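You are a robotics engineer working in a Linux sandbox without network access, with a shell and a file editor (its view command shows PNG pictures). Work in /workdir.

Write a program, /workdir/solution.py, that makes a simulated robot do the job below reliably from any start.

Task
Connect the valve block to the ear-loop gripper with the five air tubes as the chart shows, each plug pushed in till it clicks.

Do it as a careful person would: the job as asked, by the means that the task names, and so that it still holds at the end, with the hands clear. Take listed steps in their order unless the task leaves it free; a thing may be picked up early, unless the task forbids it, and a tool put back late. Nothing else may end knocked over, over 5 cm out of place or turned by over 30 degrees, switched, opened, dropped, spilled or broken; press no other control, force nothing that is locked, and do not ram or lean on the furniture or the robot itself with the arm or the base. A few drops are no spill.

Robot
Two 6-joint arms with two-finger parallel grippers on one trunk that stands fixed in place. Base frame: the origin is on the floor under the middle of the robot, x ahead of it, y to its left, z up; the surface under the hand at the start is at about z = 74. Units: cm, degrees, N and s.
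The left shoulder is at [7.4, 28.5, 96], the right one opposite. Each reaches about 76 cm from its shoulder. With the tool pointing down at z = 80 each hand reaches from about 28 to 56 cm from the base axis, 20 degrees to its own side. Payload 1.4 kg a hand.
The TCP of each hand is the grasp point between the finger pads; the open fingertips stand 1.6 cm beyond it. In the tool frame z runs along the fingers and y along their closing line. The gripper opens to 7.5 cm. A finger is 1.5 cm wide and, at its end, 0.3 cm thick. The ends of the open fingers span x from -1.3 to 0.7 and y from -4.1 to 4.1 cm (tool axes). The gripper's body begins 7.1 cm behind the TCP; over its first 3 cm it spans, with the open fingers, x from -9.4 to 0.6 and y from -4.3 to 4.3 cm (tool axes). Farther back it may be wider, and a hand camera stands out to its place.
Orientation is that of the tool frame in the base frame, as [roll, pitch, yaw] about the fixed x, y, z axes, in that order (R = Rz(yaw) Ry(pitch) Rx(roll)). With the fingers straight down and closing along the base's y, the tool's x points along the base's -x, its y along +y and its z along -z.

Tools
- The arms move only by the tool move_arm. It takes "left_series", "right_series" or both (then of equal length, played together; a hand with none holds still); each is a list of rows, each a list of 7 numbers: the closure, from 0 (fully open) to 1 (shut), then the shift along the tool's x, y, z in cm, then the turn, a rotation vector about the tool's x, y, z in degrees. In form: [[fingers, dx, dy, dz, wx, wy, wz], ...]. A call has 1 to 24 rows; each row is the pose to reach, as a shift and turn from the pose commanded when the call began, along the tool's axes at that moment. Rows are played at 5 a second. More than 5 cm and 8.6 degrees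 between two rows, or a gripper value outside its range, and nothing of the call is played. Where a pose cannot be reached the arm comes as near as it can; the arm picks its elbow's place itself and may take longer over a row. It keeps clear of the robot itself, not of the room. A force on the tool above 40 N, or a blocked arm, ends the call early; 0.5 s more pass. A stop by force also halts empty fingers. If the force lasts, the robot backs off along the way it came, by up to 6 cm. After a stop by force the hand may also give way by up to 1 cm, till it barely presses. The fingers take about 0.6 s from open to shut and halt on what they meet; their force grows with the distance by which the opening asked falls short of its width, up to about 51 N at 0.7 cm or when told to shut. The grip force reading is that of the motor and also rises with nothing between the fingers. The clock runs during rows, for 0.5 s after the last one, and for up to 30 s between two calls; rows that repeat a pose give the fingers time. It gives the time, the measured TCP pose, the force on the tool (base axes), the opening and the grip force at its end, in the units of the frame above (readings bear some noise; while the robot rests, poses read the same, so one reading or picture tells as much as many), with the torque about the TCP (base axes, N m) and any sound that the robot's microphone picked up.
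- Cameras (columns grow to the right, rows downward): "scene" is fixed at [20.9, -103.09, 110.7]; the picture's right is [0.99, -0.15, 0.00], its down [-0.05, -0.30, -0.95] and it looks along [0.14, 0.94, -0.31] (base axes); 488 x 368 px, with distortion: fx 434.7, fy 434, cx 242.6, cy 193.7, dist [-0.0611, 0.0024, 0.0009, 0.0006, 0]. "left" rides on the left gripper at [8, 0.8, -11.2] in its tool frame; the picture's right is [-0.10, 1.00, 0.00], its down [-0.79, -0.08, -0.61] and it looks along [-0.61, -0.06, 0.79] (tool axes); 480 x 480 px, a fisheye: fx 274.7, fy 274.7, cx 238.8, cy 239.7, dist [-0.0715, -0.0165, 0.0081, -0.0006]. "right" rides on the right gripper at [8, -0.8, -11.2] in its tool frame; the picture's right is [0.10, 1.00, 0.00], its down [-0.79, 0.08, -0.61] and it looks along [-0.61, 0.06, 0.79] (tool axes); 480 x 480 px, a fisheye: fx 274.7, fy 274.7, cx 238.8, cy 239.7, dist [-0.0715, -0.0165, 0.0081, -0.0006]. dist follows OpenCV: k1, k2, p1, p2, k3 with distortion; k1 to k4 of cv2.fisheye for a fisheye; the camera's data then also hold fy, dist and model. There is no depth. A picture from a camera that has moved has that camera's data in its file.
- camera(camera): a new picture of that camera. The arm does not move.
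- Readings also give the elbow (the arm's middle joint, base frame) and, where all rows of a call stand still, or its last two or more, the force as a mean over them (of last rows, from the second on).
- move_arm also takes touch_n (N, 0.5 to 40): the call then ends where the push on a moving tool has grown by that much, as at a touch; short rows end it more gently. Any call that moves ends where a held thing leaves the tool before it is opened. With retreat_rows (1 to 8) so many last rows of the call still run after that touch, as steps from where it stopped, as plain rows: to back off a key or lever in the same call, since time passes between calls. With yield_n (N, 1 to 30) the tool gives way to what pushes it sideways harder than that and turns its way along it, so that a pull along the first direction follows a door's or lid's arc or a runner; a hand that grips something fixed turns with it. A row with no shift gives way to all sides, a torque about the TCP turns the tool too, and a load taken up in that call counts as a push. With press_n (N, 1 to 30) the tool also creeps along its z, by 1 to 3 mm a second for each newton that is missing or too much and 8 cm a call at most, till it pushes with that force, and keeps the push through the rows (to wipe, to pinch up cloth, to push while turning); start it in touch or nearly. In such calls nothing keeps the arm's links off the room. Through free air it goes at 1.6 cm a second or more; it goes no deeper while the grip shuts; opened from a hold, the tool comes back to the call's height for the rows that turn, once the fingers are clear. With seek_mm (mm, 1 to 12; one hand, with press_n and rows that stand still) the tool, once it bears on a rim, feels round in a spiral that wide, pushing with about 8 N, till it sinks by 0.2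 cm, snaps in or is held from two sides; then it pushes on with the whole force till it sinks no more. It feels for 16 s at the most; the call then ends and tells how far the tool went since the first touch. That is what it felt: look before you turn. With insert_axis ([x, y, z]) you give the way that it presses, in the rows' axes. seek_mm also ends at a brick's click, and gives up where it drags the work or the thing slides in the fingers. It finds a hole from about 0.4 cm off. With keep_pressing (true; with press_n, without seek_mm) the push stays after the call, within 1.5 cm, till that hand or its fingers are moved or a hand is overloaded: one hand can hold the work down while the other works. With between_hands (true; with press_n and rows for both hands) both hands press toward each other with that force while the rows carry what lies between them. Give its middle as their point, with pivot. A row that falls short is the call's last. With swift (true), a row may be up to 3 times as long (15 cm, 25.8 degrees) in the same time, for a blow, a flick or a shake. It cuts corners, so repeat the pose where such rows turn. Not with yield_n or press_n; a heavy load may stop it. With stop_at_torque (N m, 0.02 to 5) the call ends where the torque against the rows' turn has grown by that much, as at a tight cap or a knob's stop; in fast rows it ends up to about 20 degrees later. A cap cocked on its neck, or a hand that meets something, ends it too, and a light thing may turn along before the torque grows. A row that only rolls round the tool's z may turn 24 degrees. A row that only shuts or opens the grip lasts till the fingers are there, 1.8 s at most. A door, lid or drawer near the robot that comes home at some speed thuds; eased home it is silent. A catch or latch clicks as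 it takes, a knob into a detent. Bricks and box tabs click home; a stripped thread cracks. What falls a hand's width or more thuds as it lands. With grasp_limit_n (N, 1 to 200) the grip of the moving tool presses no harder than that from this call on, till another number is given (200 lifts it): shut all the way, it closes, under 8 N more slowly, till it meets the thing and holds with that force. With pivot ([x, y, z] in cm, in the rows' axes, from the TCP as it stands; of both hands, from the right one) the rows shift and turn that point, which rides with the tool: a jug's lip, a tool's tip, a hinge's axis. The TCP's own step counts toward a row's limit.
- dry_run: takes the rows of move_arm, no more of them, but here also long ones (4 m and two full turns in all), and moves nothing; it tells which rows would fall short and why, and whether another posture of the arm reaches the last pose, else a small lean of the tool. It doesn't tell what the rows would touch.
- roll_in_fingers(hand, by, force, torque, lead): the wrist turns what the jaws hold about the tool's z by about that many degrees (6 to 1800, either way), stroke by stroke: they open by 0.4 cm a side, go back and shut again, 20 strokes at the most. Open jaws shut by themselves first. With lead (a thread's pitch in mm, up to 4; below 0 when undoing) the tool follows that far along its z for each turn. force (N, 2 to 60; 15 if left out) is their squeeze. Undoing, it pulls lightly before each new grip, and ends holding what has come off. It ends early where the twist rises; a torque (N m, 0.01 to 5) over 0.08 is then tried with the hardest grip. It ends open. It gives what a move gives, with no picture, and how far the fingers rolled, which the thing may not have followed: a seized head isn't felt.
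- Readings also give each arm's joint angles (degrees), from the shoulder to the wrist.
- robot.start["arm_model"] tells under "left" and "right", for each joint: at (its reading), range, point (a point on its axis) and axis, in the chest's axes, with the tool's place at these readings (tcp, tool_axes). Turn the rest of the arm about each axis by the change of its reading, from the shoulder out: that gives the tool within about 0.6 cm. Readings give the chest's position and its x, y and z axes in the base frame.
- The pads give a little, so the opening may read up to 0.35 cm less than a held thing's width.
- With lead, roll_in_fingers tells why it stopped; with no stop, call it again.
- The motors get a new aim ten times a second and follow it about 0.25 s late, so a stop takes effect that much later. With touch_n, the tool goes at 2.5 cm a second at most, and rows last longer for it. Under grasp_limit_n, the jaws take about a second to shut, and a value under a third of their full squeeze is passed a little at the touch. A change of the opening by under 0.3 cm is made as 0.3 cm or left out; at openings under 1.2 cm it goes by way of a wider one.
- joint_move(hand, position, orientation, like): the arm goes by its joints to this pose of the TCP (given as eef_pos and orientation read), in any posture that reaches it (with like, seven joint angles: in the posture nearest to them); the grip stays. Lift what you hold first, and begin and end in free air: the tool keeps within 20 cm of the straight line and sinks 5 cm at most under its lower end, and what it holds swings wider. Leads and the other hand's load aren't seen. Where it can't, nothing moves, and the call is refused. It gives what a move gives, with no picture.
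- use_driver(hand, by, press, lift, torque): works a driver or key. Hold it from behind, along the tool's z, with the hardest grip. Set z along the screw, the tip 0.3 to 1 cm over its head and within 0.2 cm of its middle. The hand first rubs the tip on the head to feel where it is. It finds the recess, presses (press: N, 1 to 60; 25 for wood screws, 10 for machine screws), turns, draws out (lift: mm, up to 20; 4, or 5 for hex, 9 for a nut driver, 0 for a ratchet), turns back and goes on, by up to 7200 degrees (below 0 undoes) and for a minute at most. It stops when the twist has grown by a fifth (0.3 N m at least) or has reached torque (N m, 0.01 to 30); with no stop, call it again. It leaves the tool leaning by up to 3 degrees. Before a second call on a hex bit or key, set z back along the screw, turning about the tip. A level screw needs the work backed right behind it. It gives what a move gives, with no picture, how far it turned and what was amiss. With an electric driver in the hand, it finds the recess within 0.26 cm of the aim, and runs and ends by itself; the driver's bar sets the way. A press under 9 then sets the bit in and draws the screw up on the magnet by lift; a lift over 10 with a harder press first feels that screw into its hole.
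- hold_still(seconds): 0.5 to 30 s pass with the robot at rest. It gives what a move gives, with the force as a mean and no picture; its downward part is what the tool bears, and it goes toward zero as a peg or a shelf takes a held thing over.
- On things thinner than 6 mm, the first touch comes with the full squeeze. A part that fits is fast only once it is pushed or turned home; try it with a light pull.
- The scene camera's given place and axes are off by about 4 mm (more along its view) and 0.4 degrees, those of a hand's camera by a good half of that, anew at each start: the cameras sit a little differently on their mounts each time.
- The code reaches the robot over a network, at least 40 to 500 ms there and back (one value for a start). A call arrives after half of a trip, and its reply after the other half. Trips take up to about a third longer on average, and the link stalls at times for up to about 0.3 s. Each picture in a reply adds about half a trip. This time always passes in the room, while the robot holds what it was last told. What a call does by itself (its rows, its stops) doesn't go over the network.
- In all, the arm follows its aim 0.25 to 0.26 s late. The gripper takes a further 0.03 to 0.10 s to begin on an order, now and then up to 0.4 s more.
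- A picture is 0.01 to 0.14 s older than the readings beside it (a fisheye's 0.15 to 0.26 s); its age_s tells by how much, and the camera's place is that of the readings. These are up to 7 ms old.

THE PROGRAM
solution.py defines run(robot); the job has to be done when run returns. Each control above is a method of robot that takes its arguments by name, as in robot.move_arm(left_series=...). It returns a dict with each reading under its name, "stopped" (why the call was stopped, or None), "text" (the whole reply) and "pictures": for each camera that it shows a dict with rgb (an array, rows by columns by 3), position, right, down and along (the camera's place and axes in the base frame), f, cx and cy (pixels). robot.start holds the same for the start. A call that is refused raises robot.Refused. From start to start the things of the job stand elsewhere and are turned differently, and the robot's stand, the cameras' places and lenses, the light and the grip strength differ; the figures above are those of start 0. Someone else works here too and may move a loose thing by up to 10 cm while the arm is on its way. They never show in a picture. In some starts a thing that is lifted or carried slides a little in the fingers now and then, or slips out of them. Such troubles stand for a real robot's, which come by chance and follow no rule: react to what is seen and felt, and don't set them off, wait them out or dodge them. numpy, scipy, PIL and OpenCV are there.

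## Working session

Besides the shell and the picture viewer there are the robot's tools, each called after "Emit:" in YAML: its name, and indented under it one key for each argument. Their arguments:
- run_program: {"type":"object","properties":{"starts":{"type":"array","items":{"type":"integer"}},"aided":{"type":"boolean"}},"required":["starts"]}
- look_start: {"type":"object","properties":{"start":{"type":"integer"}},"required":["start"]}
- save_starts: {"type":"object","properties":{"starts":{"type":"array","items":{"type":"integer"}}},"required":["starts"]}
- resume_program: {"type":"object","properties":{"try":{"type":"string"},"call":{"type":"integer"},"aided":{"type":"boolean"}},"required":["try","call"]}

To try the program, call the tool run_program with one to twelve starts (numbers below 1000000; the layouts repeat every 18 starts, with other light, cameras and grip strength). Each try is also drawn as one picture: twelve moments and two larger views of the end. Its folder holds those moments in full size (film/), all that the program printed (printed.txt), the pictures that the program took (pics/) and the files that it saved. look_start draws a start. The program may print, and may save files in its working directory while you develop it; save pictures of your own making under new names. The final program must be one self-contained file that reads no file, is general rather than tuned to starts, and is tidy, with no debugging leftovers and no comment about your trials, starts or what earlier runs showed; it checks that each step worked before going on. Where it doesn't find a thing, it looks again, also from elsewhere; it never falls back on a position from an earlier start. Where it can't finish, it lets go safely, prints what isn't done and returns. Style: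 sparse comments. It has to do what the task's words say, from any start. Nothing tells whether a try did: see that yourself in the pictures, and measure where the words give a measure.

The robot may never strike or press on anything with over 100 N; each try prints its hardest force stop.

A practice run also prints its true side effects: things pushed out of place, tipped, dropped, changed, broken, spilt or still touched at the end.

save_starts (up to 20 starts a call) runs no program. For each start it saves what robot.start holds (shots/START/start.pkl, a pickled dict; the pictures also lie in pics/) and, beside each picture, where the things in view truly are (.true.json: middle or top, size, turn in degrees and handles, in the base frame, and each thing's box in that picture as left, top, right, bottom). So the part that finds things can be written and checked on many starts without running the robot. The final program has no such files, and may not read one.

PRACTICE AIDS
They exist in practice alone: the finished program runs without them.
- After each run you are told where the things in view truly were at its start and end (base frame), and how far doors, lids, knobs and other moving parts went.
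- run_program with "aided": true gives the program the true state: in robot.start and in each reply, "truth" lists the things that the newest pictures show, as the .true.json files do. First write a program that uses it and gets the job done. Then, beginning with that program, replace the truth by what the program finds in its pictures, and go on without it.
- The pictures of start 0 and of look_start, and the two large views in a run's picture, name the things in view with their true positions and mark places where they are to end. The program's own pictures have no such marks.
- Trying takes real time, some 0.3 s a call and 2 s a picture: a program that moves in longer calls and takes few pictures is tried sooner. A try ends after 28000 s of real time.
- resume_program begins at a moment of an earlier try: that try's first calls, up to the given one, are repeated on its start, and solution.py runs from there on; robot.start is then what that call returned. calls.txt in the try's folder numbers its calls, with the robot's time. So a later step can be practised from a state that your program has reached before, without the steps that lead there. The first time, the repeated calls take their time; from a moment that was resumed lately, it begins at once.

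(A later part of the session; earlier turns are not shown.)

```bash
cd /workdir && sed -n 1,420p src/e_job.py
```

```text
class Job:
    SLAB = (Pose(np.zeros(3), np.eye(3)), np.array([-20, -43, 79.5]), np.array([STAND, 43, 86]))

    def __init__(self, robot):
        self.robot = robot
        self.arms = [Arm(robot, "left", Block("valve")), Arm(robot, "right", Block("gripper"))]
        self.reset()  #D

    def reset(self):  #D
        self.hand = hand_points(WIDE)
        self.seated, self.rounds, self.tidied = set(), Counter(), Counter()
        self.views, self.loose = [], []
        self.holding = None
        self.heard = ""

    # ---- moving

    def play(self, plans, pace=1.0, hold=0):
        """Run the arms' aims together."""
        series = {arm: arm.steps(aims, pace) for arm, aims in plans.items()}
        count = max(map(len, series.values())) + hold
        for first in range(0, count, 24):
            part = {arm: (aims + aims[-1:] * count)[first:min(first + 24, count)] for arm, aims in series.items()}
            try:
                reply = self.robot.move_arm(**{f"{arm.side}_series": arm.rows(aims) for arm, aims in part.items()})
            except self.robot.Refused as refusal:
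                raise Trouble(f"a move was refused: {refusal}")
            DBG.move(reply)  #D
            self.heard += "".join(line for line in reply["text"].splitlines() if line.startswith("heard"))
            for arm, aims in part.items():
                arm.note(reply)
                arm.aim = arm.q if reply["stopped"] else aims[-1]
            if reply["stopped"]:
                raise Trouble(f"a move was stopped: {reply['stopped']}")

    def boxes(self, margin=0.0):
        return [box for arm in self.arms if arm.block.pose for box in arm.block.boxes(margin)]

    def clearance(self, tool):
        """The hand's distance from the blocks, the chart and the robot's stand, and its body's from the table."""
        points = tool.at(self.hand)
        gaps = [np.maximum(low - pose.local(points), pose.local(points) - high).max(1).min()
                for pose, low, high in self.boxes() + [self.SLAB]]
        return min(*gaps, points[self.hand[:, 2] < -5, 2].min() - TABLE)

    def follow(self, paths, pace=1.0):
        ways = {arm: path[-1] - ([arm.q] + path)[-2] for arm, path in paths.items()}
        self.play({arm: arm.lead(path) for arm, path in paths.items()}, pace)
        for arm, path in paths.items():
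            miss = np.linalg.norm(arm.tool().p - arm.tool(path[-1]).p)
            DBG.lag(arm, path[-1])  #D
            arm.learn_sag(ways[arm])
            if miss > 3:
                raise Trouble(f"the {arm.side} hand fell short by {miss:.1f} cm")

    def go(self, arm, *poses):
        self.follow({arm: [arm.need(pose) for pose in poses]}, 0.7)

    def route(self, arm, pose):
        """A joint path to this pose, over as much extra height as keeps the hand clear, or else by the perch."""
        goal, here = arm.need(pose), arm.tool()
        room = min(2.5, self.clearance(here), self.clearance(pose)) - 0.3
        floor = min(here.p[2], pose.p[2], TABLE + 8) - 0.5
        rises = ((0, 0), (4, 0), (0, 4), (4, 4), (9, 4), (4, 9), (9, 9), (14, 14))
        for via, (first, last) in itertools.product(([], [self.perch(arm)]), rises):
            stops = [here.moved(UP * first)] * (first > 0) + via + [pose.moved(UP * last)] * (last > 0)
            path = [arm.reach(stop) for stop in stops] + [goal]
            if all(q is not None for q in path):
                tools = (arm.tool(q) for a, b in zip([arm.q] + path, path) for q in np.linspace(a, b, 10))
                if all(self.clearance(tool) > room and tool.p[2] > floor for tool in tools):
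                    return path
        raise Trouble(f"no clear way for the {arm.side} hand")

    def travel(self, goals):
        self.follow({arm: self.route(arm, pose) for arm, pose in goals.items()})

    def grip(self, arm, width):
        arm.open_to(width)
        self.play({arm: [arm.aim]}, hold=3)

    @staticmethod
    def perch(arm, ahead=0, outwards=0, up=0, tilt=0):
        return Pose(np.array([34. + ahead, -6 + (28 + outwards) * arm.sign, 99 + up]), tool_turn(180, -tilt))

    # ---- finding the blocks

    def prepare(self):
        """Find each block, and calibrate each arm and its camera on it."""
        views = {arm: [arm.view(self.robot.start["pictures"][arm.side])] for arm in self.arms}
        for shift in ([0, 0, 0], [-5, 5, 2], [3, -5, 0], [-4, 11, 4], [-4, -11, 4]):
            self.travel({arm: Pose(np.array([41, -9.5 + 14 * arm.sign, 94]) + shift, tool_turn(180, -25))
                         for arm in self.arms})
            for arm in self.arms:
                views[arm].append(arm.look())
                pose = None if arm.block.pose else arm.block.search(views[arm][-1])
                if pose:
                    arm.sight(views[arm][-1], pose)
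                    arm.block.pose = pose
                    arm.calibrate_joints()
            if all(arm.block.pose for arm in self.arms):
                break
        else:
            raise Trouble("a block was not found")
        for place, swing, tilt in (([-5, 0, 10], 0, -55), ([-6, 4, 11], -25, -35)):
            self.travel({arm: Pose(arm.block.pose.at(np.multiply(place, [1, arm.sign, 1])),
                                   tool_turn(arm.block.pose.yaw + 180 + swing * arm.sign, tilt)) for arm in self.arms})
            for arm in self.arms:
                view = arm.look()
                views[arm].append(view)
                pose = arm.block.locate(view, arm.block.pose, 8) or arm.block.search(view)
                if pose:
                    arm.sight(view, pose)
                    arm.calibrate_joints()
        for arm in self.arms:
            arm.calibrate_mount(views[arm])
            arm.calibrate_joints()

    # ---- finding the plugs

    def missing(self):
        return [(colour, arm) for arm in self.arms for colour in arm.block.order() if (colour, arm.side) not in self.seated]

    def find(self, colour, arm):
        """Survey the table for the end of this tube that goes to this arm's block, from several places if need be."""
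        self.views, seen, outer = [], [], None
        ends = sum(c == colour for c, _ in self.missing())
        for place in ((0, 0, 0, 0), (7, -7, -4, 22), (-4, 9, -2, 0), (7, 8, -4, 22), (-5, -8, -2, 0)):
            goals = {a: self.perch(a, *place) for a in self.arms}
            goals = {a: pose for a, pose in goals.items()
                     if np.linalg.norm(a.tool().p - pose.p) > 2 and a.reach(pose) is not None}
            for a in goals:
                a.open_to(NARROW)
            if goals:
                self.travel(goals)
            for a in self.arms:
                self.views.append(a.look())
                seen += self.views[-1].plugs([37, a.tool().p[1]], (23, 34), self.boxes(0.5))
            seen = distinct(seen, lambda plug: np.linalg.norm(plug.p - plug.view.camera.p) / 100 - plug.score)
            self.loose = [plug for plug in seen if plug.score > 0.6]
            DBG.survey(self.loose)  #D
            same = [plug for plug in seen if plug.colour == colour][:ends]
            outer = max(same, key=lambda plug: plug.p[1] * arm.sign, default=None)
            if outer and len(same) < ends and level(outer.heading)[1] * arm.sign < 0.7:
                outer = None
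            if outer and outer.score > 0.6 and (min(p.score for p in same) > 0.6 or level(outer.heading)[1] * arm.sign > 0.7):
                break
        return outer

    def refind(self, arm, plug):
        view = arm.look()
        near = view.plugs(plug.p, (13, 13), self.boxes(0.2), [plug.colour])
        for other in near:
            if np.linalg.norm(other.p - plug.p) < 2 and level(other.heading) @ level(plug.heading) < -0.85 \
                    and other.score < plug.score - 0.15:
                other.heading += 180
        DBG.plug(arm, plug, near)  #D
        return min(near, key=lambda other: np.linalg.norm(other.p - plug.p) - 10 * other.score, default=None)

    # ---- picking

    @staticmethod
    def grasp_pose(plug, grasp):
        """The tool's pose with the fingertips down on the table beside the plug."""
        R = tool_turn(plug.heading + grasp.swing, grasp.tilt + DBG.pick_tilt * (grasp.tilt == TILT), grasp.lean)  #D
        if not DBG.pick_tilt:  #D
          R = tool_turn(plug.heading + grasp.swing, grasp.tilt, grasp.lean)
        tips = box_points([-1.0, -NARROW / 2 - 0.2, 1.6], [0.7, NARROW / 2 + 0.2, 1.6]) @ R.T
        p = plug.p - R @ HELD
        if grasp.tilt != TILT or grasp.lean:
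            p = p + R[:, 2] * (TABLE - p[2] - tips[:, 2].min()) / R[2, 2]
        return Pose(p, R)

    @staticmethod
    def hover(pose):
        return pose.moved(1.5 * UP - 5 * pose.R[:, 2])

    def feasible(self, arm, plug, grasp, margin=1.0):
        pose = self.grasp_pose(plug, grasp)
        poses = (pose, self.hover(pose))
        return all(self.clearance(p) > 0.6 * margin for p in poses) and \
            all(arm.reach(p, 4 * margin) is not None for p in poses)

    def port_grasp(self, arm, plug, margin=1.0):
        grasps = (Grasp(swing, TILT, 0) for swing in (0, 9, -9, 17, -17))
        return next((grasp for grasp in grasps if self.feasible(arm, plug, grasp, margin)), None)

    def any_grasp(self, arm, *places):
        options = itertools.product((0, 15, -15, 30, -30, 45, -45), (0, 180), (0, 18, -18, TILT), (0, 12, -12, 24, -24))
        options = sorted(options, key=lambda o: abs(o[0]) + o[1] / 9 + abs(o[2] - 10) / 3 + 1.5 * abs(o[3]))
        grasps = (Grasp(swing + flip, tilt, lean) for swing, flip, tilt, lean in options)
        return next((grasp for grasp in grasps if all(self.feasible(arm, place, grasp) for place in places)), None)

    def obstacle(self, plug, grasp, opening):
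        """The colour and place of another tube or plug that lies where the fingers go."""
        heading = plug.heading + grasp.swing
        for other in self.loose:
            s, t, _ = (other.p - plug.p) @ turn(UP * heading)
            if other.colour != plug.colour and -3 - grasp.tilt / 8 < s < 1.5 and abs(t) < opening / 2 + 1.25:
                return other.colour, other.p
        return plug.view.in_the_way(plug, heading, opening, self.boxes(0.2))

    def approach(self, arm, plug, plan):
        """Hover over the plug, following it where it was moved. Returns the grasp, or None where there is none."""
        arm.open_to(NARROW)
        for _ in range(4):
            grasp = plan(arm, plug)
            if grasp is None:
                return None
            self.travel({arm: self.hover(self.grasp_pose(plug, grasp))})
            seen = self.refind(arm, plug)
            if seen is None:
                raise Trouble(f"the {plug.colour} plug is not where it was")
            settled = np.linalg.norm(seen.p - plug.p) < 2.5 and level(seen.heading) @ level(plug.heading) > 0.97
            plug.p, plug.heading, plug.score, plug.view = seen.p, seen.heading, seen.score, seen.view
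            if settled:
                return plan(arm, plug)
        raise Trouble(f"the {plug.colour} plug does not stay put")

    def straddle(self, arm, plug, grasp, exact):
        """Lower the open fingers round the plug; returns whether they came to rest in the right place."""
        back = UP if exact else -self.grasp_pose(plug, grasp).R[:, 2]
        way = arm.run_up(self.grasp_pose(plug, grasp), 2.4 * back)
        trail, height = arm.trail(way), 1.5
        axes = turn(UP * (plug.heading + 180 * round(grasp.swing / 180))).T[:2]
        for _ in range(6):
            self.play({arm: arm.glide(self.grasp_pose(plug, grasp).moved(height * back), way, trail)}, 0.7)
            shift = arm.look().front_shift(plug.colour, plug.p, *axes)
            if shift is None:
                return False
            plug.p = plug.p + shift @ axes
            error = self.grasp_pose(plug, grasp).p - arm.tool().p
            print("   glide", height, shift, round(float(DBG.front), 2), "err", axes @ error, error[2].round(2), DBG.truth(plug.colour, plug.p))  #D
            if height > 0:
                trail = arm.aim - arm.q
                height = -0.5 if np.linalg.norm(error + height * back) < 1.2 else height
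            elif np.all(np.abs(axes @ error) < [0.25 if exact else 0.6, 0.5]) and error[2] > -0.5:
                return True
        return False

    def pick(self, arm, plug, grasp, exact):
        arm.open_to(NARROW if grasp.lean or self.obstacle(plug, grasp, WIDE) else WIDE)
        ready = self.straddle(arm, plug, grasp, exact)
        pose = self.grasp_pose(plug, grasp)
        if ready:
            self.holding = arm, plug, grasp
            self.grip(arm, 0)
            print("   width", arm.width, arm.tool().p - pose.p, tuple(grasp))  #D
        self.go(arm, pose.moved(1.5 * UP), self.hover(pose))
        if not ready:
            raise Trouble(f"the fingers do not get round the {plug.colour} plug")
        self.check_grip()

    def check_grip(self):
        arm, plug, _ = self.holding
        if not 1.05 < arm.width < 1.8:
            raise Trouble(f"the grip on the {plug.colour} plug reads {arm.width} cm")

    # ---- shifting tubes

    def stretches(self, colour, near):
        """Free stretches of this tube in the survey's pictures, the nearest first."""
        found = [spot for view in self.views
                 for spot in view.stretches(colour, [37, view.tool.p[1]], (23, 30), self.boxes(0.5))]
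        return sorted(found, key=lambda spot: np.linalg.norm(spot.p - near))

    def drag(self, moves):
        """Pinch a tube at the first of these stretches that a hand reaches, and move it by the shift given with it."""
        for spot, shift in moves[:70]:
            goal = replace(spot, p=spot.p + shift)
            for arm in sorted(self.arms, key=lambda a: abs(a.points[0, 1] - spot.p[1])):
                grasp = abs(arm.points[0, 1] - spot.p[1]) < 42 and self.any_grasp(arm, spot, goal)
                if grasp:
                    print("   drag", spot.colour, spot.p[:2], round(spot.heading), shift[:2], arm.side, tuple(grasp))  #D
                    self.pinch(arm, spot, grasp)
                    start, end = (self.grasp_pose(place, grasp) for place in (spot, goal))
                    self.go(arm, start.moved(1.8 * UP), end.moved(1.8 * UP), end.moved(0.5 * UP))
                    self.grip(arm, NARROW)
                    self.go(arm, self.hover(end))
                    return True
        return False

    def pinch(self, arm, spot, grasp):
        arm.open_to(NARROW)
        self.travel({arm: self.hover(self.grasp_pose(spot, grasp))})
        near = arm.look().stretches(spot.colour, spot.p, (4, 4), self.boxes(0.2))
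        if near:
            seen = min(near, key=lambda other: np.linalg.norm(other.p - spot.p))
            across = level(seen.heading + 90)
            spot.p = spot.p + across * ((seen.p - spot.p) @ across)
        pose = self.grasp_pose(spot, grasp)
        arm.open_to(2.0 + 1.5 * abs(level(grasp.swing)[1]))
        self.play({arm: arm.lead([arm.need(pose.moved(-pose.R[:, 2] * depth)) for depth in (2.5, -0.5)])}, 0.4)
        self.grip(arm, 0)
        print("   pinched", len(near), arm.width, arm.tool().p - pose.p)  #D
        if not 0.05 < arm.width < 0.6:
            self.grip(arm, NARROW)
            raise Trouble(f"the fingers missed the {spot.colour} tube")

    def make_room(self, plug, colour, place):
        """Move the tube that is in the way away from the plug, or else the plug's own tube away from it."""
        self.tidied[plug.colour] += 1
        moves = []
        for tube, sense in ((colour, 1), (plug.colour, -1)):
            for spot in self.stretches(tube, plug.p):
                across, distance = level(spot.heading + 90), np.linalg.norm(spot.p - plug.p)
                shift = across * np.copysign(4 + 0.2 * distance, sense * (place - plug.p) @ across)
                moves.append((distance + 5 * ((sense < 0) == self.tidied[plug.colour] % 2), spot, shift))
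        return self.drag([move[1:] for move in sorted(moves, key=lambda move: move[0])])

    def pull_out(self, colour, arm, plug):
        """Pull a plug that is hidden or out of reach towards the middle of the table, by its tube."""
        middle = (STAND + 5 + arm.block.pose.p[0] - FRONT) / 2
        near = plug.p if plug else np.array([middle, arm.block.pose.p[1] + 12 * arm.sign, TABLE])
        moves = [(spot, np.array([np.clip(1.5 * (middle - spot.p[0]), -9, 9), 0 if plug else 5 * arm.sign, 0]))
                 for spot in self.stretches(colour, near)]
        if not self.drag([(spot, shift) for spot, shift in moves if np.linalg.norm(shift) > 4]):
            raise Trouble(f"no hand gets at the {colour} plug for the {arm.block.kind} block")

    # ---- laying down

    def free_spot(self, arm, plug, carrier, grasp):
        """A bare place nearby from which this arm can take the plug to its port."""
        step = 0.25
        grid = plane(np.array([34., -10., TABLE + 0.3]), [1, 0, 0], [0, 1, 0], 22, 52, step)
        bare, nearest = np.zeros(grid.shape[:2], np.uint8), np.full(grid.shape[:2], np.inf)
        for view in self.views:
            distance = np.linalg.norm(grid - view.camera.p, axis=2)
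            use = (view.sample(view.open_part(self.boxes()), grid) > 0.9) & (distance < nearest)
            bare[use], nearest[use] = view.sample(view.tints()[-1], grid)[use] < 0.8, distance[use]
        room = cv2.distanceTransform(bare, cv2.DIST_L2, 5) * step
        room = cv2.erode(room, np.ones((1, 17), np.uint8))
        inwards = np.maximum(0, (plug.p[1] - grid[..., 1]) * arm.sign)
        cost = np.linalg.norm(grid - plug.p, axis=2) + inwards + 12 * np.maximum(0, 3.5 - room) + 100 * (room < 2)
        for other in self.arms:
            if (plug.colour, other.side) in self.seated:
                port = other.block.pose.at(other.block.port_of(plug.colour))
                cost += 10 * np.maximum(0, np.linalg.norm(grid - port, axis=2) - 44)
        places, cost = grid[::6, ::6].reshape(-1, 3), cost[::6, ::6].ravel()
        # A bent tube turns its plug back to where it pointed, so that heading should be in reach there too.
        for headings, count in (([plug.heading], 60), ([], 300)):
            for k in np.argsort(cost)[:count]:
                spot, *sprung = (Plug(plug.colour, np.r_[places[k, :2], LYING], heading, 1, None)
                                 for heading in [90 * arm.sign] + headings)
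                if self.feasible(arm, spot, Grasp(0, TILT, 0), 2.5) and self.feasible(carrier, spot, grasp) \
                        and all(self.port_grasp(arm, other, 1.5) for other in sprung):
                    return spot
        return None

    def lay_down(self, arm, anywhere=True):
        """Lay the held plug on a free spot, for this arm to take, or else back where it was."""
        carrier, plug, grasp = self.holding
        grasp = grasp._replace(swing=180 * round(grasp.swing / 180))
        spot = anywhere and self.free_spot(arm, plug, carrier, grasp)
        pose = self.grasp_pose(spot, grasp) if spot else self.grasp_pose(plug, self.holding[2])
        print("   lay", pose.p, bool(spot))  #D
        self.travel({carrier: self.hover(pose)})
        self.play({carrier: carrier.lead([carrier.need(pose.moved(UP * h)) for h in (1.3, 0)])}, 0.5)
        self.grip(carrier, NARROW)
        self.holding = None
        self.go(carrier, pose.moved(1.5 * UP), self.hover(pose))

    # ---- plugging in

    def push(self, arm, pose):
        """Press the plug home, harder and harder; returns whether it clicked."""
        home, limit, clicks = arm.need(pose) + arm.sag, arm.strongest_push(), self.heard.count("snap")
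        with suppress(Trouble):
            for force in [*range(15, limit, 5), limit]:
                self.play({arm: [home + arm.pressing(force)]}, 0.5, 2)
                print("   push", force, "of", limit, arm.tool().p - arm.tool(home).p)  #D
                if self.heard.count("snap") > clicks:
                    break
        self.play({arm: [home]}, 0.8, 1)
        return self.heard.count("snap") > clicks

    def push_from_above(self, arm, port, gap):
        """Take the standing plug higher up and more steeply: that clears tubes on the block and gives more force."""
        edge = np.array([0.1, 0, 1.6])
        for tilt in (60, 52, 44, TILT):
            height = 0.85 + 0.6 * np.cos(np.radians(tilt))
            if all(arm.reach(port.pose(edge, [0, 0, z], tilt), 3) is not None for z in (0, 6)):
                break
        print("   regrip", tilt, gap)  #D
        self.grip(arm, NARROW)
        self.go(arm, port.pose(edge, [0, 0, gap + height + 1], tilt))
        way = arm.run_up(port.pose(edge, [0, 0, height], tilt), 2.0 * UP)
        trail = arm.trail(way)
        port.measure(edge)
        for _ in range(3):
            self.play({arm: arm.glide(port.pose(edge, [0, 0, gap + height], tilt), way, trail)}, 0.7)
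            trail = arm.aim - arm.q
            if np.abs(port.measure(edge) - [0, 0, gap + height]).max() < 0.3:
                break
        self.grip(arm, 0)
        self.check_grip()
        return self.push(arm, port.pose(edge, [0, 0, height], tilt))

    def stem_tip(self, view, colour):
        """Where the held plug's stem ends, in the tool frame; None where the plug does not show clearly."""
        shift = view.front_shift(colour, view.tool.at(HELD), view.tool.R @ AXIS, view.tool.R[:, 1], 0.6)
        print("   held", shift, round(float(DBG.front), 2))  #D
        if shift is not None and not -0.4 < shift[0] < 0.5:
            raise Trouble(f"the {colour} plug sits badly in the fingers")
        return None if shift is None else HELD + AXIS * (shift[0] + STEM_TIP)

    def rock(self, arm, port, stem, tip):
        """A plug that is askew in the fingers jams in the port's mouth; tilt it about its tip till it slides in."""
        tilt = TILT
        for change in ((-8, 7) if tip[0] > np.median(arm.fits) else (7, 13, -7)):
            angles = arm.reach(port.pose(stem, tip - 0.3 * UP, TILT + change))
            if tip[2] > -0.42 and angles is not None:
                tilt = TILT + change
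                self.play({arm: arm.lead([angles + arm.pressing(force) for force in (4, 7)])}, 0.3, 1)
                print("   rock", change)  #D
                tip = port.measure(stem)
        return tip, tilt

    def insert(self, arm, colour):
        port, stem = Port(arm, colour), self.stem_tip(arm.look(), colour)
        stem = HELD + AXIS * STEM_TIP if stem is None else stem
```

```bash
cd /workdir && sed -n 421,900p src/e_job.py; cat src/dbg.py build.py ed.py
```

```text
        self.travel({arm: port.pose(stem, [-1, 0, 5])})
        self.check_grip()
        port.measure(stem)
        stem = next(point for point in (self.stem_tip(port.view, colour), stem) if point is not None)
        way = arm.run_up(port.pose(stem, [0, 0, 0]), 2.4 * UP)
        trail = arm.trail(way)
        # How deep the plug sits in the fingers does not show. A tip that misses the port slides a little way on.
        depths = np.arange(-1, 1.05, 0.05)
        odds, bias = np.exp(-((depths - np.median(arm.fits)) / 0.5) ** 2), 0
        for _ in range(8):
            depth = depths[odds.argmax()]
            self.play({arm: arm.glide(port.pose(stem, [depth - bias, 0, 0.8]), way, trail)}, 0.7)
            self.check_grip()
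            port.measure(stem)
            trail = arm.aim - arm.q
            aims = arm.glide(port.pose(stem, [depth - bias, 0, -0.45]), way, trail)
            self.play({arm: aims + [aims[-1] + arm.pressing(force) for force in (0, 1.5, 3, 4)]}, 0.7)
            print("   aim", round(depth, 2), round(bias, 2))  #D
            tip, tilt = port.measure(stem), TILT
            odds *= 1 - 0.9 * np.exp(-((depths - tip[0] + 0.2) / 0.26) ** 2 - (tip[1] / 0.25) ** 2)
            if tip[2] < -0.16:
                tip, tilt = self.rock(arm, port, stem, tip)
            else:
                bias = np.clip(bias + 0.5 * (tip[0] - 0.25 - depth), -0.4, 0.4)
            if tip[2] < -0.28:
                clicked = self.push(arm, port.pose(stem, [*tip[:2], -STEM], tilt))
                tip = port.measure(stem)
                if clicked or tip[2] < -0.75:
                    break
            self.play({arm: [aims[-1]]}, 0.7)
        else:
            raise Trouble(f"the {colour} plug does not find its port")
        if tilt == TILT:
            arm.fits.append(tip[0])
        if not (clicked or self.push_from_above(arm, port, max(0.2, tip[2] + STEM))):
            raise Trouble(f"the {colour} plug does not click")
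        self.seated.add((colour, arm.side))
        self.holding = None
        self.grip(arm, NARROW)
        self.go(arm, *(arm.tool().moved(port.frame.R @ way) for way in ([-2.5, 0, 1], [-6, 0, 8])))

    # ---- the whole job

    def connect(self, colour, arm):
        """Plug in this end of the tube, or take a step that makes that possible."""
        plug = self.find(colour, arm)
        DBG.task(self, arm, plug, colour)  #D
        other = self.arms[arm is self.arms[0]]
        for carrier, plan in ((arm, self.port_grasp), (arm, self.any_grasp), (other, self.any_grasp)) if plug else ():
            grasp = self.approach(carrier, plug, plan)
            if grasp:
                obstacle = self.obstacle(plug, grasp, NARROW)
                if obstacle and self.tidied[colour] < 4 and self.make_room(plug, *obstacle):
                    return
                self.tidied[colour] = 0
                self.pick(carrier, plug, grasp, plan == self.port_grasp)
                return self.insert(arm, colour) if plan == self.port_grasp else self.lay_down(arm)
        self.pull_out(colour, arm, plug)

    def recover(self, arm):
        """Back off from where a step failed, and put down what is still held."""
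        for a in self.arms:
            low = a.tool()
            if low.p[2] < BLOCK_TOP + 6:
                raised = next((q for q in (a.reach(low.moved(UP * h)) for h in (4, 3, 2)) if q is not None), a.q)
                with suppress(Trouble):
                    for force in (0, 4, 8, 12, 16):
                        self.play({a: [raised + a.sag - a.pressing(force)]}, 0.5, 1)
                        if a.tool().p[2] > low.p[2] + 1.6:
                            break
                    self.play({a: [raised + a.sag]}, 0.5, 1)
        for anywhere in (True, False):
            if self.holding and self.holding[0].width > 0.15:
                with suppress(Trouble):
                    self.lay_down(arm, anywhere)
        if self.holding:
            with suppress(Trouble):
                self.grip(self.holding[0], NARROW)
            self.holding = None

    def work(self):
        self.prepare()
        for patience in (9, 18):
            while pair := next((pair for pair in self.missing() if self.rounds[pair] < patience), None):
                self.rounds[pair] += 1
                if sum(self.rounds.values()) > DBG.rounds: return  #D
                try:
                    self.connect(*pair)
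                except Trouble as trouble:
                    print("Trying again:", trouble)
                    self.recover(pair[1])
        self.travel({arm: self.perch(arm) for arm in self.arms})
        [arm.look() for arm in self.arms]  #D


def run(robot):
    job = Job(robot)
    DBG.begin(job)  #D
    try:
        job.work()
    except Trouble as trouble:
        print("Stopped:", trouble)
    finally:  #D
        DBG.end(job)  #D
    for colour, arm in job.missing():
        print(f"Not done: the {colour} tube at the {arm.block.kind} block")
import pickle, time, builtins
np.set_printoptions(precision=2, suppress=True, linewidth=200)
class Debug:
    rounds=24; front=0; pick_tilt=0; tilts=[]
    def __init__(s): s.calls=0; s.things=[]; s.t=0; s.log=[]; s.lines=[]; s.job=None; s.t0=time.time(); s.pic=None
    def begin(s,job): s.job=job
    def say(s,*a):
        s.lines.append(f"[{s.calls}] "+" ".join(str(x) for x in a))
        if str(a[0]).startswith(("Trying","Stopped","SUM")): builtins.print(f"[{s.calls}]",*a)
    def picture(s,arm,reply):
        s.calls+=1; s.things=reply.get('truth') or s.things
        s.log.append(('pic',s.calls,arm.side,arm.q.copy(),arm.offset.copy(),arm.width,(arm.mount.p.copy(),arm.mount.R),arm.finger_shift,reply.get('truth')))
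    def move(s,reply):
        s.calls+=1; s.t=reply['t']; s.last=reply
        extra=[l for l in reply['text'].splitlines() if not l.startswith(('left','right','chest','t:','stops so far'))]
        if extra or reply['stopped']: s.say('   !!',reply['stopped'],extra)
        s.log.append(('move',s.calls,reply['text']))
    def lag(s,arm,q):
        s.log.append(('lag',s.calls,arm.side,q,arm.q.copy(),arm.aim.copy()))
        e=arm.tool().p-arm.tool(q).p
        if np.linalg.norm(e)>0.8: s.say('   miss',arm.side,e,arm.aim-arm.q)
    def truth(s,colour,p):
        T=[t for t in s.things if t['name']==colour+' plug']
        if not T: return ''
        t=min(T,key=lambda t:np.linalg.norm(np.array(t['centre'])-p)); return f"true {t['centre']} {t['yaw']} {t['tilt']}"
    def survey(s,loose): s.say('survey',' '.join(f"{p.colour[:3]}({p.p[0]:.0f} {p.p[1]:.0f} {p.heading:.0f})" for p in sorted(loose,key=lambda p:(p.colour,-p.p[1]))))
    def plug(s,arm,plug,near):
        s.say('   see',[(p.p[:2].round(2).tolist(),int(p.heading),round(float(p.score),2),(np.array([AXIS,[0,1,0]])@(p.view.tool.local(p.p)-HELD)).round(2).tolist()) for p in near],s.truth(plug.colour,plug.p))
    def port(s,port,view,point):
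        tip=port.frame.local(view.tool.at(point))-port.place
        sh=view.front_shift(port.colour,view.tool.at(HELD),view.tool.R@AXIS,view.tool.R[:,1])
        s.say('   tip',tip,'held',sh,round(float(s.front),2),'w',port.arm.width,'m',int(port.arm.block.quality[0]),s.truth(port.colour,view.tool.p))
    def task(s,job,arm,plug,colour):
        s.pick_tilt=s.tilts.pop(0) if s.tilts else 0
        s.say(f'== {colour} {arm.side} at',plug and plug.p[:2],plug and plug.heading,s.pick_tilt or '',f't={s.t} real={time.time()-s.t0:.0f}'); s.state(job); s.flush()
    def state(s,job):
        d={'seated':set(job.seated),'arms':[{k:v for k,v in a.__dict__.items() if k in('offset','sag','closure','aim','finger_shift','fits','zero','limits','points','axes')}|{'home':(a.home.p,a.home.R),'mount':(a.mount.p,a.mount.R),'block':a.block.pose and (a.block.pose.p,a.block.pose.R)} for a in job.arms]}
        s.log.append(('state',s.calls,pickle.dumps(d)))
    def flush(s):
        open('log.txt','w').write('\n'.join(s.lines)+'\n'); pickle.dump(s.log,open('log.pkl','wb'))
    def end(s,job):
        s.say(f'SUM seated {len(job.seated)} t={s.t} real={time.time()-s.t0:.0f}'); s.flush()
DBG=Debug(); print=DBG.say
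import sys,pickle,base64,textwrap,numpy as np,cv2
M=pickle.load(open('/workdir/blk2.pkl','rb')); L='# The blocks\' lettering (top labels, front labels, title) as small grey PNG pictures.\nLETTERING = {\n'
for k in ('valve','gripper'):
    P,T=M[k][:2]
    def norm(t): lo,hi=np.percentile(t,[1,99]); return np.round(np.clip((t-lo)/(hi-lo),0,1)*7).astype(np.uint8)*36
    rows=[np.hstack([norm(t) for t in ts]) for ts in (T[1:15:3],T[2:15:3],T[15:])]
    w=max(r.shape[1] for r in rows); S=np.vstack([np.pad(r,((0,0),(0,w-r.shape[1])),mode='edge') for r in rows])
    import io; from PIL import Image
    im=Image.fromarray(S//36,'P'); im.putpalette([v*36 for v in range(8) for _ in range(3)]); f=io.BytesIO(); im.save(f,'PNG',optimize=True,bits=4)
    b=base64.b64encode(f.getvalue()).decode()
    L+=f'    "{k}":\n'+'\n'.join(f'        "{l}"' for l in textwrap.wrap(b,108))+',\n'
L+='}\n'
parts=[open(f'/workdir/src/{n}.py').read() for n in ('a_base','b_view','c_block','d_arm','e_job')]
final='final' in sys.argv
src='\n\n'.join(parts[:1]+([] if final else [open('/workdir/src/dbg.py').read()])+parts[1:]+[L])
if final: src=''.join(l for l in src.splitlines(True) if not l.rstrip().endswith('#D'))
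for a in sys.argv[1:]:
    if a.endswith('.py'): src+='\n\n'+open(a).read()
open('/workdir/solution.py','w').write(src); print(len(src),len(L))
def sub(path,old,new,count=1):
    s=open(path).read(); assert s.count(old)>=1,(path,old[:60]); assert count!=1 or s.count(old)==1,('multi',old[:60]); open(path,'w').write(s.replace(old,new))
def between(path,a,b,new):
    s=open(path).read(); i=s.index(a); j=s.index(b,i+len(a)) if b else len(s); open(path,'w').write(s[:i]+new+s[j:])
A,B,C,D,E_=[f'/workdir/src/{n}.py' for n in ('a_base','b_view','c_block','d_arm','e_job')]
```

View /workdir/start0/pics/000_scene.png

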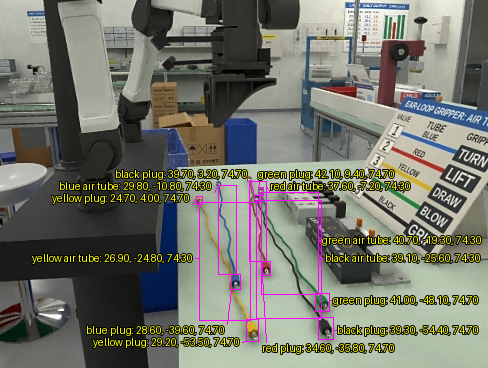

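```bash
cd /workdir && ls; ls runs* tries* 2>/dev/null | head -80; cat lg.py pv.py off.py res.py
```

```text
__pycache__
_res.py
arm.py
blk0.pkl
blk0.py
blk1.pkl
blk1.py
blk2.pkl
blk2.py
build.py
cal1.pkl
cal1.py
cal2.py
cam.py
dev.py
ed.py
exp1.py
geo1.py
geo2.py
kin.py
lg.py
lim.py
mont.py
mv.py
off.py
pics
pv.py
res.py
runs
shots
solution.py
src
src_009
src_014
start0
stiff.py
stiff2.py
t1.py
t10.py
t11.py
t2.py
t3.py
t4.py
t4b.py
t5.py
t6.py
t7.py
t8.py
t9.py
v
x1.py
x2.py
runs:
002_start0
003_start0
004_start0
004_start1
004_start10
004_start11
004_start2
004_start3
004_start4
004_start5
004_start6
004_start7
004_start8
004_start9
005_start0
006_start0
007_start0
007_start1
007_start2
008_start0
008_start1
009_start0
009_start1
009_start2
010_start2
011_start0
012_start0
013_start2
014_start0
014_start12
014_start15
014_start16
014_start2
014_start9
015_start12
015_start15
015_start16
015_start9
import sys,re
run=sys.argv[1]; a=int(sys.argv[2]) if len(sys.argv)>2 else 0; b=int(sys.argv[3]) if len(sys.argv)>3 else 9999; pat=sys.argv[4] if len(sys.argv)>4 else '.'
for l in open(f'/workdir/runs/{run}/log.txt'):
    m=re.match(r'\[(\d+)\]',l)
    if m and a<=int(m[1])<=b and re.search(pat,l) and "None ['stops so far" not in l: print(re.sub(r' +',' ',l.rstrip()).replace('[ ','[').replace(' ]',']')[:170])
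# usage: pv.py cols scale [crop=x0,y0,x1,y1] run:call,call ...
import sys,pickle,glob,cv2,numpy as np,os
from mont import mont
def files(run):
    L=[e for e in pickle.load(open(f'/workdir/runs/{run}/log.pkl','rb')) if e[0]=='pic']
    F=[f for f in sorted(glob.glob(f'/workdir/runs/{run}/pics/*.png'),key=lambda f:int(os.path.basename(f).split('_')[0])) if not os.path.basename(f).startswith('000')]
    return list(zip(L,F[-len(L):] if len(F)>len(L) and 'res' in sys.argv else F))
if __name__=='__main__':
    cols,scale=int(sys.argv[1]),float(sys.argv[2]); crop=None; ims=[]
    for a in sys.argv[3:]:
        if a.startswith('crop='): crop=[int(v) for v in a[5:].split(',')]; continue
        if a=='res': continue
        run,calls=a.split(':'); P=files(run)
        for c in calls.split(','):
            e,f=min(P,key=lambda p:abs(p[0][1]-int(c))); im=cv2.imread(f)
            if crop: im=im[crop[1]:crop[3],crop[0]:crop[2]]
            im=cv2.resize(im,None,fx=scale,fy=scale,interpolation=cv2.INTER_CUBIC); cv2.putText(im,f'{run[4:]}:{e[1]}',(3,12),0,0.45,(0,255,255),1); ims.append(im)
    mont(ims,'/workdir/v/a.png',cols)
import pickle,json,glob,os,cv2,numpy as np
from solution import *
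from builtins import print
from pv import files
def job_of(run,call=9999):
    s=int(run.split('start')[1])
    class R: start=pickle.load(open(f'/workdir/shots/{s%18}/start.pkl','rb'))
    J=Job(R); L=pickle.load(open(f'/workdir/runs/{run}/log.pkl','rb'))
    S=[e for e in L if e[0]=='state']; S=([e for e in S if e[1]<=call] or S[:1])[-1]; d=pickle.loads(S[2]); J.seated=d['seated']
    for a,s in zip(J.arms,d['arms']):
        for k,v in s.items():
            if k not in ('home','mount','block'): setattr(a,k,v)
        a.home,a.mount,a.block.pose=Pose(*s['home']),Pose(*s['mount']),Pose(*s['block'])
    return J
def view_of(J,e,f):
    arm=J.arms[e[2]=='right']; arm.q,arm.offset,arm.width=e[3],e[4],e[5]; arm.mount=Pose(*e[6]); arm.finger_shift=e[7]
    d=json.load(open(f[:-3]+'json')); d['rgb']=cv2.imread(f)[...,::-1]
    return arm,arm.view(d)
def get(run,call):
    J=job_of(run,call); e,f=min(files(run),key=lambda p:abs(p[0][1]-call)); return (J,)+view_of(J,e,f)+(e[8],)
# usage: res.py RUN CALL [extra.py]  -> solution.py that restores the job's state of that call
import sys,pickle,base64,subprocess
run,call=sys.argv[1],int(sys.argv[2])
L=pickle.load(open(f'/workdir/runs/{run}/log.pkl','rb'))
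S=[e for e in L if e[0]=='state' and e[1]<=call][-1]; print('state of call',S[1])
qs={}
for e in L:
    if e[0]=='move' and e[1]<=call: txt=e[2]
code=f'''
def restore(robot):
    d=pickle.loads(base64.b64decode({base64.b64encode(S[2])!r}))
    job=Job.__new__(Job); job.robot=robot; job.arms=[]
    for side,kind,s in zip(("left","right"),("valve","gripper"),d["arms"]):
        a=Arm.__new__(Arm); a.robot,a.side,a.block,a.sign=robot,side,Block(kind),1 if side=="left" else -1
        for k,v in s.items():
            if k not in ("home","mount","block"): setattr(a,k,v)
        a.home,a.mount,a.block.pose=Pose(*s["home"]),Pose(*s["mount"]),Pose(*s["block"]); a.sightings=[]
        r={{}}
        for l in {txt!r}.splitlines():
            if l.startswith(side+"_") and ": " in l:
                k,v=l.split(": ",1)
                try: r[k]=eval(v)
                except Exception: pass
        a.note(r); job.arms.append(a)
    arms=job.arms
    job.reset(); job.arms=arms; job.seated=d["seated"]; DBG.calls={call}
    job.prepare=lambda:None
    return job
def run(robot):
    job=restore(robot); DBG.begin(job)
    try: body(job)
    except Trouble as t: print("Stopped:",t)
    finally: DBG.end(job)
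def body(job): job.work()
'''
open('/workdir/_res.py','w').write(code)
subprocess.run(['python3','/workdir/build.py','_res.py']+sys.argv[3:],cwd='/workdir')
```

```bash
cd /workdir && for r in 015_start9 015_start12 015_start16 015_start15; do echo == $r; python3 lg.py $r 0 9999 '==|Trying|drag|pinched|lay|regrip|SUM' | cut -c1-130; done
```

```text
== 015_start9
[12] == black left at [32.08 6.53] 90.0 t=9.7 real=13
[14] drag red [30.42 1.11] 76 [-4.84 1.19] left (0, 18, 0)
[18] pinched 1 0.0 [0.34 0.05 0.19]
[19] Trying again: the fingers missed the red tube
[24] == black left at [32.93 6.71] 86.0 t=27.7 real=36
[26] drag red [31.71 10.69] 96 [-4.95 -0.5] left (0, 18, 0)
[30] pinched 3 0.24 [0.13 0.21 -0.29]
[36] == black left at [32.85 6.74] 88.0 t=45.9 real=56
[59] == green left at [37.64 19.42] 82.0 t=80.8 real=113
[83] == yellow left at [16.83 16.21] 90.0 t=117.5 real=182
[83] drag yellow [17.52 6.32] 93 [9. 0.] left (135, 35.0, -24)
[87] pinched 4 0.0 [-0.28 0.19 -0.3]
[88] Trying again: the fingers missed the yellow tube
[93] == yellow left at [16.95 16.33] 90.0 t=133.2 real=203
[93] drag yellow [17.64 6.35] 93 [9. 0.] left (135, 35.0, -24)
[97] pinched 4 0.0 [-0.26 0.17 -0.21]
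[98] Trying again: the fingers missed the yellow tube
[103] == yellow left at [16.88 16.39] 90.0 t=149.2 real=226
[103] drag yellow [17.56 6.8] 95 [9. 0.] left (135, 35.0, -24)
[107] pinched 4 0.0 [-0.39 0.16 -0.25]
[108] Trying again: the fingers missed the yellow tube
[113] == yellow left at [16.95 16.38] 90.0 t=164.8 real=248
[113] drag yellow [17.64 6.42] 93 [9. 0.] left (135, 35.0, -24)
[117] pinched 4 0.0 [-0.6 0.13 -0.16]
[118] Trying again: the fingers missed the yellow tube
[123] == yellow left at [16.9 16.3] 90.0 t=180.9 real=271
[123] drag yellow [17.56 6.88] 95 [9. 0.] left (135, 35.0, -24)
[127] pinched 3 0.0 [-0.45 -0.1 -0.33]
[128] Trying again: the fingers missed the yellow tube
[133] == yellow left at [16.89 16.38] 90.0 t=197.3 real=294
[133] drag yellow [17.55 7.07] 95 [9. 0.] left (135, 35.0, -24)
[137] pinched 3 0.0 [-0.38 -0.21 -0.36]
[138] Trying again: the fingers missed the yellow tube
[143] == yellow left at [16.9 16.38] 90.0 t=213.5 real=317
[143] drag yellow [19.5 -12.86] 96 [9. 0.] right (30, 35.0, 0)
[147] pinched 2 0.2 [-0.84 0.59 0.63]
[153] == yellow left at [16.64 15.47] 100.0 t=232.3 real=355
[153] drag yellow [18.18 8.87] 109 [9. 0.] left (135, 35.0, -24)
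[157] pinched 4 0.0 [-0.5 -0.43 -0.39]
[158] Trying again: the fingers missed the yellow tube
[163] == yellow left at [16.75 15.57] 100.0 t=248.8 real=381
[163] drag yellow [18.13 9.49] 111 [9. 0.] left (45, 18, 12)
[167] pinched 3 0.0 [-0.27 -0.15 -0.27]
[168] Trying again: the fingers missed the yellow tube
[173] == red left at [22.58 17.09] 76.0 t=263.6 real=405
[175] drag blue [22.62 19.89] 68 [-4.39 1.75] left (150, 35.0, 0)
[179] pinched 2 1.38 [-0.69 -0.22 -0.08]
[180] Trying again: the fingers missed the blue tube
[185] == red left at [22.55 16.89] 74.0 t=282.8 real=432
[187] drag blue [22.7 19.71] 63 [-4.21 2.14] left (150, 35.0, 0)
[191] pinched 2 0.0 [-0.8 -0.32 0.52]
[192] Trying again: the fingers missed the blue tube
[197] == red left at [22.66 17.01] 78.0 t=302.1 real=461
[199] drag blue [22.43 20.17] 79 [-4.7 0.87] left (135, 35.0, 0)
[203] pinched 2 0.0 [-0.88 -0.23 0.91]
[204] Trying again: the fingers missed the blue tube
[209] == red left at [22.66 16.95] 78.0 t=321.5 real=486
[253] regrip 60 0.5373181487026047
[267] == blue left at [20.49 23.07] 100.0 t=417.4 real=751
[277] lay [25.8 22.96 76.11] True
[284] == blue left at [25.85 23.93] 86.0 t=441.3 real=781
[307] == red right at [31.17 -41.] 266.0 t=475.4 real=847
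[309] drag green [36.17 -37.48] 53 [4.17 -3.19] right (0, 18, 0)
[314] pinched 1 0.16 [0.08 -0.1 -0.15]
[320] == red right at [31.59 -41.5] 264.0 t=500.1 real=883
[343] == blue right at [24.41 -32.48] 240.0 t=534.2 real=979
[345] drag yellow [23.45 -29.34] 76 [-4.53 1.09] right (150, 35.0, 0)
[349] pinched 2 0.0 [-0.83 -0.51 0.5]
[350] Trying again: the fingers missed the yellow tube
[355] == blue right at [23.01 -33.33] 240.0 t=550.2 real=1005
[357] drag blue [24.95 -30.04] 59 [4.15 -2.48] right (15, 0, 0)
[360] Trying again: a move was stopped: stopped in row 5 (right hand): the force on the tool passed its limit at 46 N (the reading
[365] == blue right at [22.95 -33.3] 240.0 t=567.2 real=1020
[367] drag yellow [22.94 -29.43] 75 [-4.65 1.24] right (135, 35.0, 0)
[371] pinched 2 0.04 [-0.94 -0.5 0.52]
[372] Trying again: the fingers missed the yellow tube
[374] SUM seated 5 t=590.5 real=1075
== 015_start12
[12] == black left at [23.36 14.42] 116.0 t=7.9 real=12
[14] drag blue [24.4 17.53] 90 [4.76 0.02] left (0, 18, 0)
[18] pinched 3 0.2 [-0.31 0.41 -0.28]
[24] == black left at [23.18 14.09] 124.0 t=23.8 real=34
[47] == green left at [32.63 29.65] 92.0 t=52.9 real=83
[70] == yellow left at [20.47 30.42] 86.0 t=83.1 real=137
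[78] lay [24.3 36.46 76.11] True
[85] == yellow left at [23.89 36.73] 90.0 t=104.0 real=162
[105] regrip 60 0.2
[119] == red left at [28.49 33.74] 92.0 t=148.8 real=279
[149] regrip 60 0.3212059638427536
[162] == blue left at [28.1 22.92] 82.0 t=204.2 real=401
[185] == red right at [29.01 -25.99] 276.0 t=235.4 real=466
[207] regrip 60 0.6204510372085673
[218] Trying again: the red plug does not click
[220] lay [33. -26.61 75.86] True
[227] == red right at [34.1 -25.35] 200.0 t=293.9 real=679
[229] drag red [36.74 -24.37] -159 [-1.58 4.18] right (-15, -18, 0)
[233] pinched 0 0.15 [0.33 -0.18 -0.09]
[239] == red right at [32.34 -21.08] 184.0 t=307.1 real=709
[241] drag red [36.26 -20.54] -164 [-1.3 4.61] right (0, -18, 0)
[245] pinched 0 0.26 [-0.05 0.16 0.12]
[251] == red right at [31.11 -18.01] 198.0 t=320.4 real=750
[253] drag red [31.89 -10.54] 140 [-3.47 -4.17] right (0, 0, 0)
[257] pinched 2 0.2 [0.01 -0.04 -0.08]
[263] == red right at [28.43 -22.52] 200.0 t=335.8 real=785
[271] lay [31.5 -27.06 75.83] True
[278] == red right at [31.24 -26.28] 220.0 t=355.4 real=828
[286] lay [27. -28.93 75.6] True
[293] == red right at [27.31 -27.63] 214.0 t=374.6 real=863
[317] == blue right at [25.17 -22.71] 272.0 t=405.6 real=957
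[341] regrip 60 0.591797324368583
[352] Trying again: the blue plug does not click
[354] lay [30. -22.11 75.86] True
[361] == blue right at [29.65 -22.67] 228.0 t=466.6 real=1175
[369] lay [24. -19.56 75.83] True
[376] == blue right at [23.62 -20.22] 232.0 t=485.8 real=1217
[395] regrip 60 0.5344286919215373
[409] == black right at [33.71 -17.05] 256.0 t=529.6 real=1384
[411] drag black [34.4 -14.37] 75 [-4.35 1.2] right (15, 18, 0)
[416] pinched 3 1.45 [-0.28 0.08 -0.13]
[417] Trying again: the fingers missed the black tube
[422] == black right at [33.74 -17.04] 258.0 t=554.2 real=1420
[424] drag black [34.35 -14.22] 76 [-4.43 1.14] right (15, 18, 0)
[429] pinched 2 1.45 [0.09 -0.21 -0.14]
[430] Trying again: the fingers missed the black tube
[435] == black right at [34.21 -16.98] 262.0 t=575.0 real=1451
[437] drag black [34.65 -13.97] 83 [-4.54 0.59] right (0, 18, 0)
[441] Trying again: a move was stopped: stopped in row 5 (right hand): the force on the tool passed its limit at 40 N (the reading
[446] == black right at [34. -17.02] 260.0 t=595.6 real=1473
[448] drag black [34.55 -14.32] 82 [-4.47 0.61] right (0, 18, 0)
[452] Trying again: a move was stopped: stopped in row 5 (right hand): the force on the tool passed its limit at 40 N (the reading
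[457] == black right at [33.97 -17.04] 262.0 t=613.8 real=1490
[514] Trying again: the black plug does not find its port
[516] lay [28.5 -16.11 75.86] True
[523] == black right at [29.2 -16.32] 252.0 t=703.9 real=2010
[525] drag green [30.82 -19.57] 104 [4.68 1.2] right (0, -18, 0)
[529] pinched 3 0.24 [-0.01 -0.3 -0.09]
[535] == black right at [29.07 -15.84] 244.0 t=722.3 real=2037
[537] drag black [31.52 -10.21] 54 [-4.26 3.11] right (180, 18, 0)
[541] pinched 1 0.27 [-0.35 -0.18 -0.14]
[544] SUM seated 7 t=734.8 real=2084
== 015_start16
[12] == black left at [26.66 7.68] 88.0 t=8.4 real=12
[14] drag blue [25.04 11.5] 98 [-4.9 -0.71] left (15, 18, 12)
[18] pinched 3 0.25 [-0.55 0.54 -0.39]
[24] == black left at [26.95 7.7] 90.0 t=25.2 real=33
[47] == green left at [38.16 16.51] 86.0 t=57.2 real=89
[96] == yellow left at [19.15 0.37] 94.0 t=125.1 real=204
[104] lay [27.3 12.46 76.11] True
[111] == yellow left at [26.8 13.53] 88.0 t=147.5 real=240
[134] == red left at [31.35 9.02] 86.0 t=179.2 real=308
[157] == blue left at [18.94 14.96] 110.0 t=211.3 real=383
[165] lay [24. 15.11 75.86] True
[172] == blue left at [23.88 16.93] 98.0 t=231.2 real=419
[195] == red right at [30.82 -45.07] 250.0 t=262.3 real=494
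[225] regrip 60 0.6145383497009452
[227] Trying again: a move was stopped: stopped in row 2 (right hand): the force on the tool passed its limit at 40 N (the reading
[229] lay [30. -32.61 75.86] True
[248] == red right at None None t=328.8 real=690
[248] drag red [37. -17.85] 103 [-8.21 -5.] right (0, -18, 0)
[252] pinched 1 0.21 [-0.11 -0.03 -0.2]
[270] == red right at None None t=352.4 real=759
[270] drag red [35.6 -20.26] 178 [-6.11 -5.] right (0, 0, 12)
[274] pinched 2 0.17 [-0.23 -0.2 -0.37]
[278] Trying again: the right hand fell short by 7.6 cm
[279] Trying again: a move was stopped: stopped in row 2 (right hand): the force on the tool passed its limit at 40 N (the reading
[294] == red right at None None t=376.0 real=832
[294] drag red [36.89 -19.75] -169 [-8.05 -5.] right (45, -18, 0)
[298] pinched 0 0.0 [0.28 -0.42 0.02]
[299] Trying again: the fingers missed the red tube
[316] == red right at None None t=398.1 real=876
[316] drag red [35.3 -20.07] -170 [-5.66 -5.] right (0, 0, 12)
[320] pinched 5 0.17 [-0.39 -0.07 -0.46]
[324] Trying again: the right hand fell short by 4.7 cm
[325] Trying again: the right hand fell short by 3.8 cm
[328] == blue right at [21.26 -37.53] 232.0 t=412.1 real=935
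[361] == black right at [21.49 -55.72] 254.0 t=457.3 real=1101
[376] Trying again: the fingers do not get round the black plug
[381] == black right at [21.18 -56.12] 252.0 t=482.9 real=1155
[388] Trying again: a move was stopped: stopped in row 7 (right hand): the force on the tool passed its limit at 40 N (the reading
[393] == black right at [21.25 -56.06] 252.0 t=499.0 real=1175
[456] Trying again: the black plug does not find its port
[458] lay [24. -40.11 75.86] True
[465] == black right at [23.47 -41.33] 280.0 t=601.9 real=1445
[480] Trying again: the fingers do not get round the black plug
[485] == black right at [23.69 -45.51] 280.0 t=627.6 real=1508
[528] regrip 60 0.31886752739473456
[543] == yellow right at [28.25 -46.94] 290.0 t=704.7 real=1691
[563] SUM seated 8 t=735.0 real=1759
== 015_start15
[12] == black left at [38.7 8.67] 98.0 t=11.3 real=14
[20] lay [36. 15.56 75.83] True
[27] == black left at [35.76 15.84] 92.0 t=36.0 real=41
[50] == green left at [44.94 14.57] 116.0 t=74.5 real=117
[58] lay [39. 20.43 75.6] True
[65] == green left at [38.61 20.59] 88.0 t=98.4 real=146
[99] == yellow left at [30.59 15.63] 88.0 t=155.9 real=280
[122] == red left at [49.58 21.8] 88.0 t=194.0 real=364
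[152] == blue left at [34.35 8.44] 92.0 t=244.5 real=470
[175] == red right at [40.48 -35.87] 264.0 t=282.9 real=568
[198] == blue right at [36.7 -35.53] 258.0 t=321.0 real=709
[222] == black right at [45.31 -41.81] 280.0 t=361.3 real=826
[245] == yellow right at [30.37 -39.78] 254.0 t=399.4 real=936
[264] regrip 60 0.3357559276146018
[277] == green right at [48.75 -39.71] 270.0 t=452.1 real=1104
[288] lay [43.5 -39.94 75.83] True
[295] == green right at [43.25 -39.95] 264.0 t=486.7 real=1151
[318] SUM seated 10 t=525.6 real=1257
```

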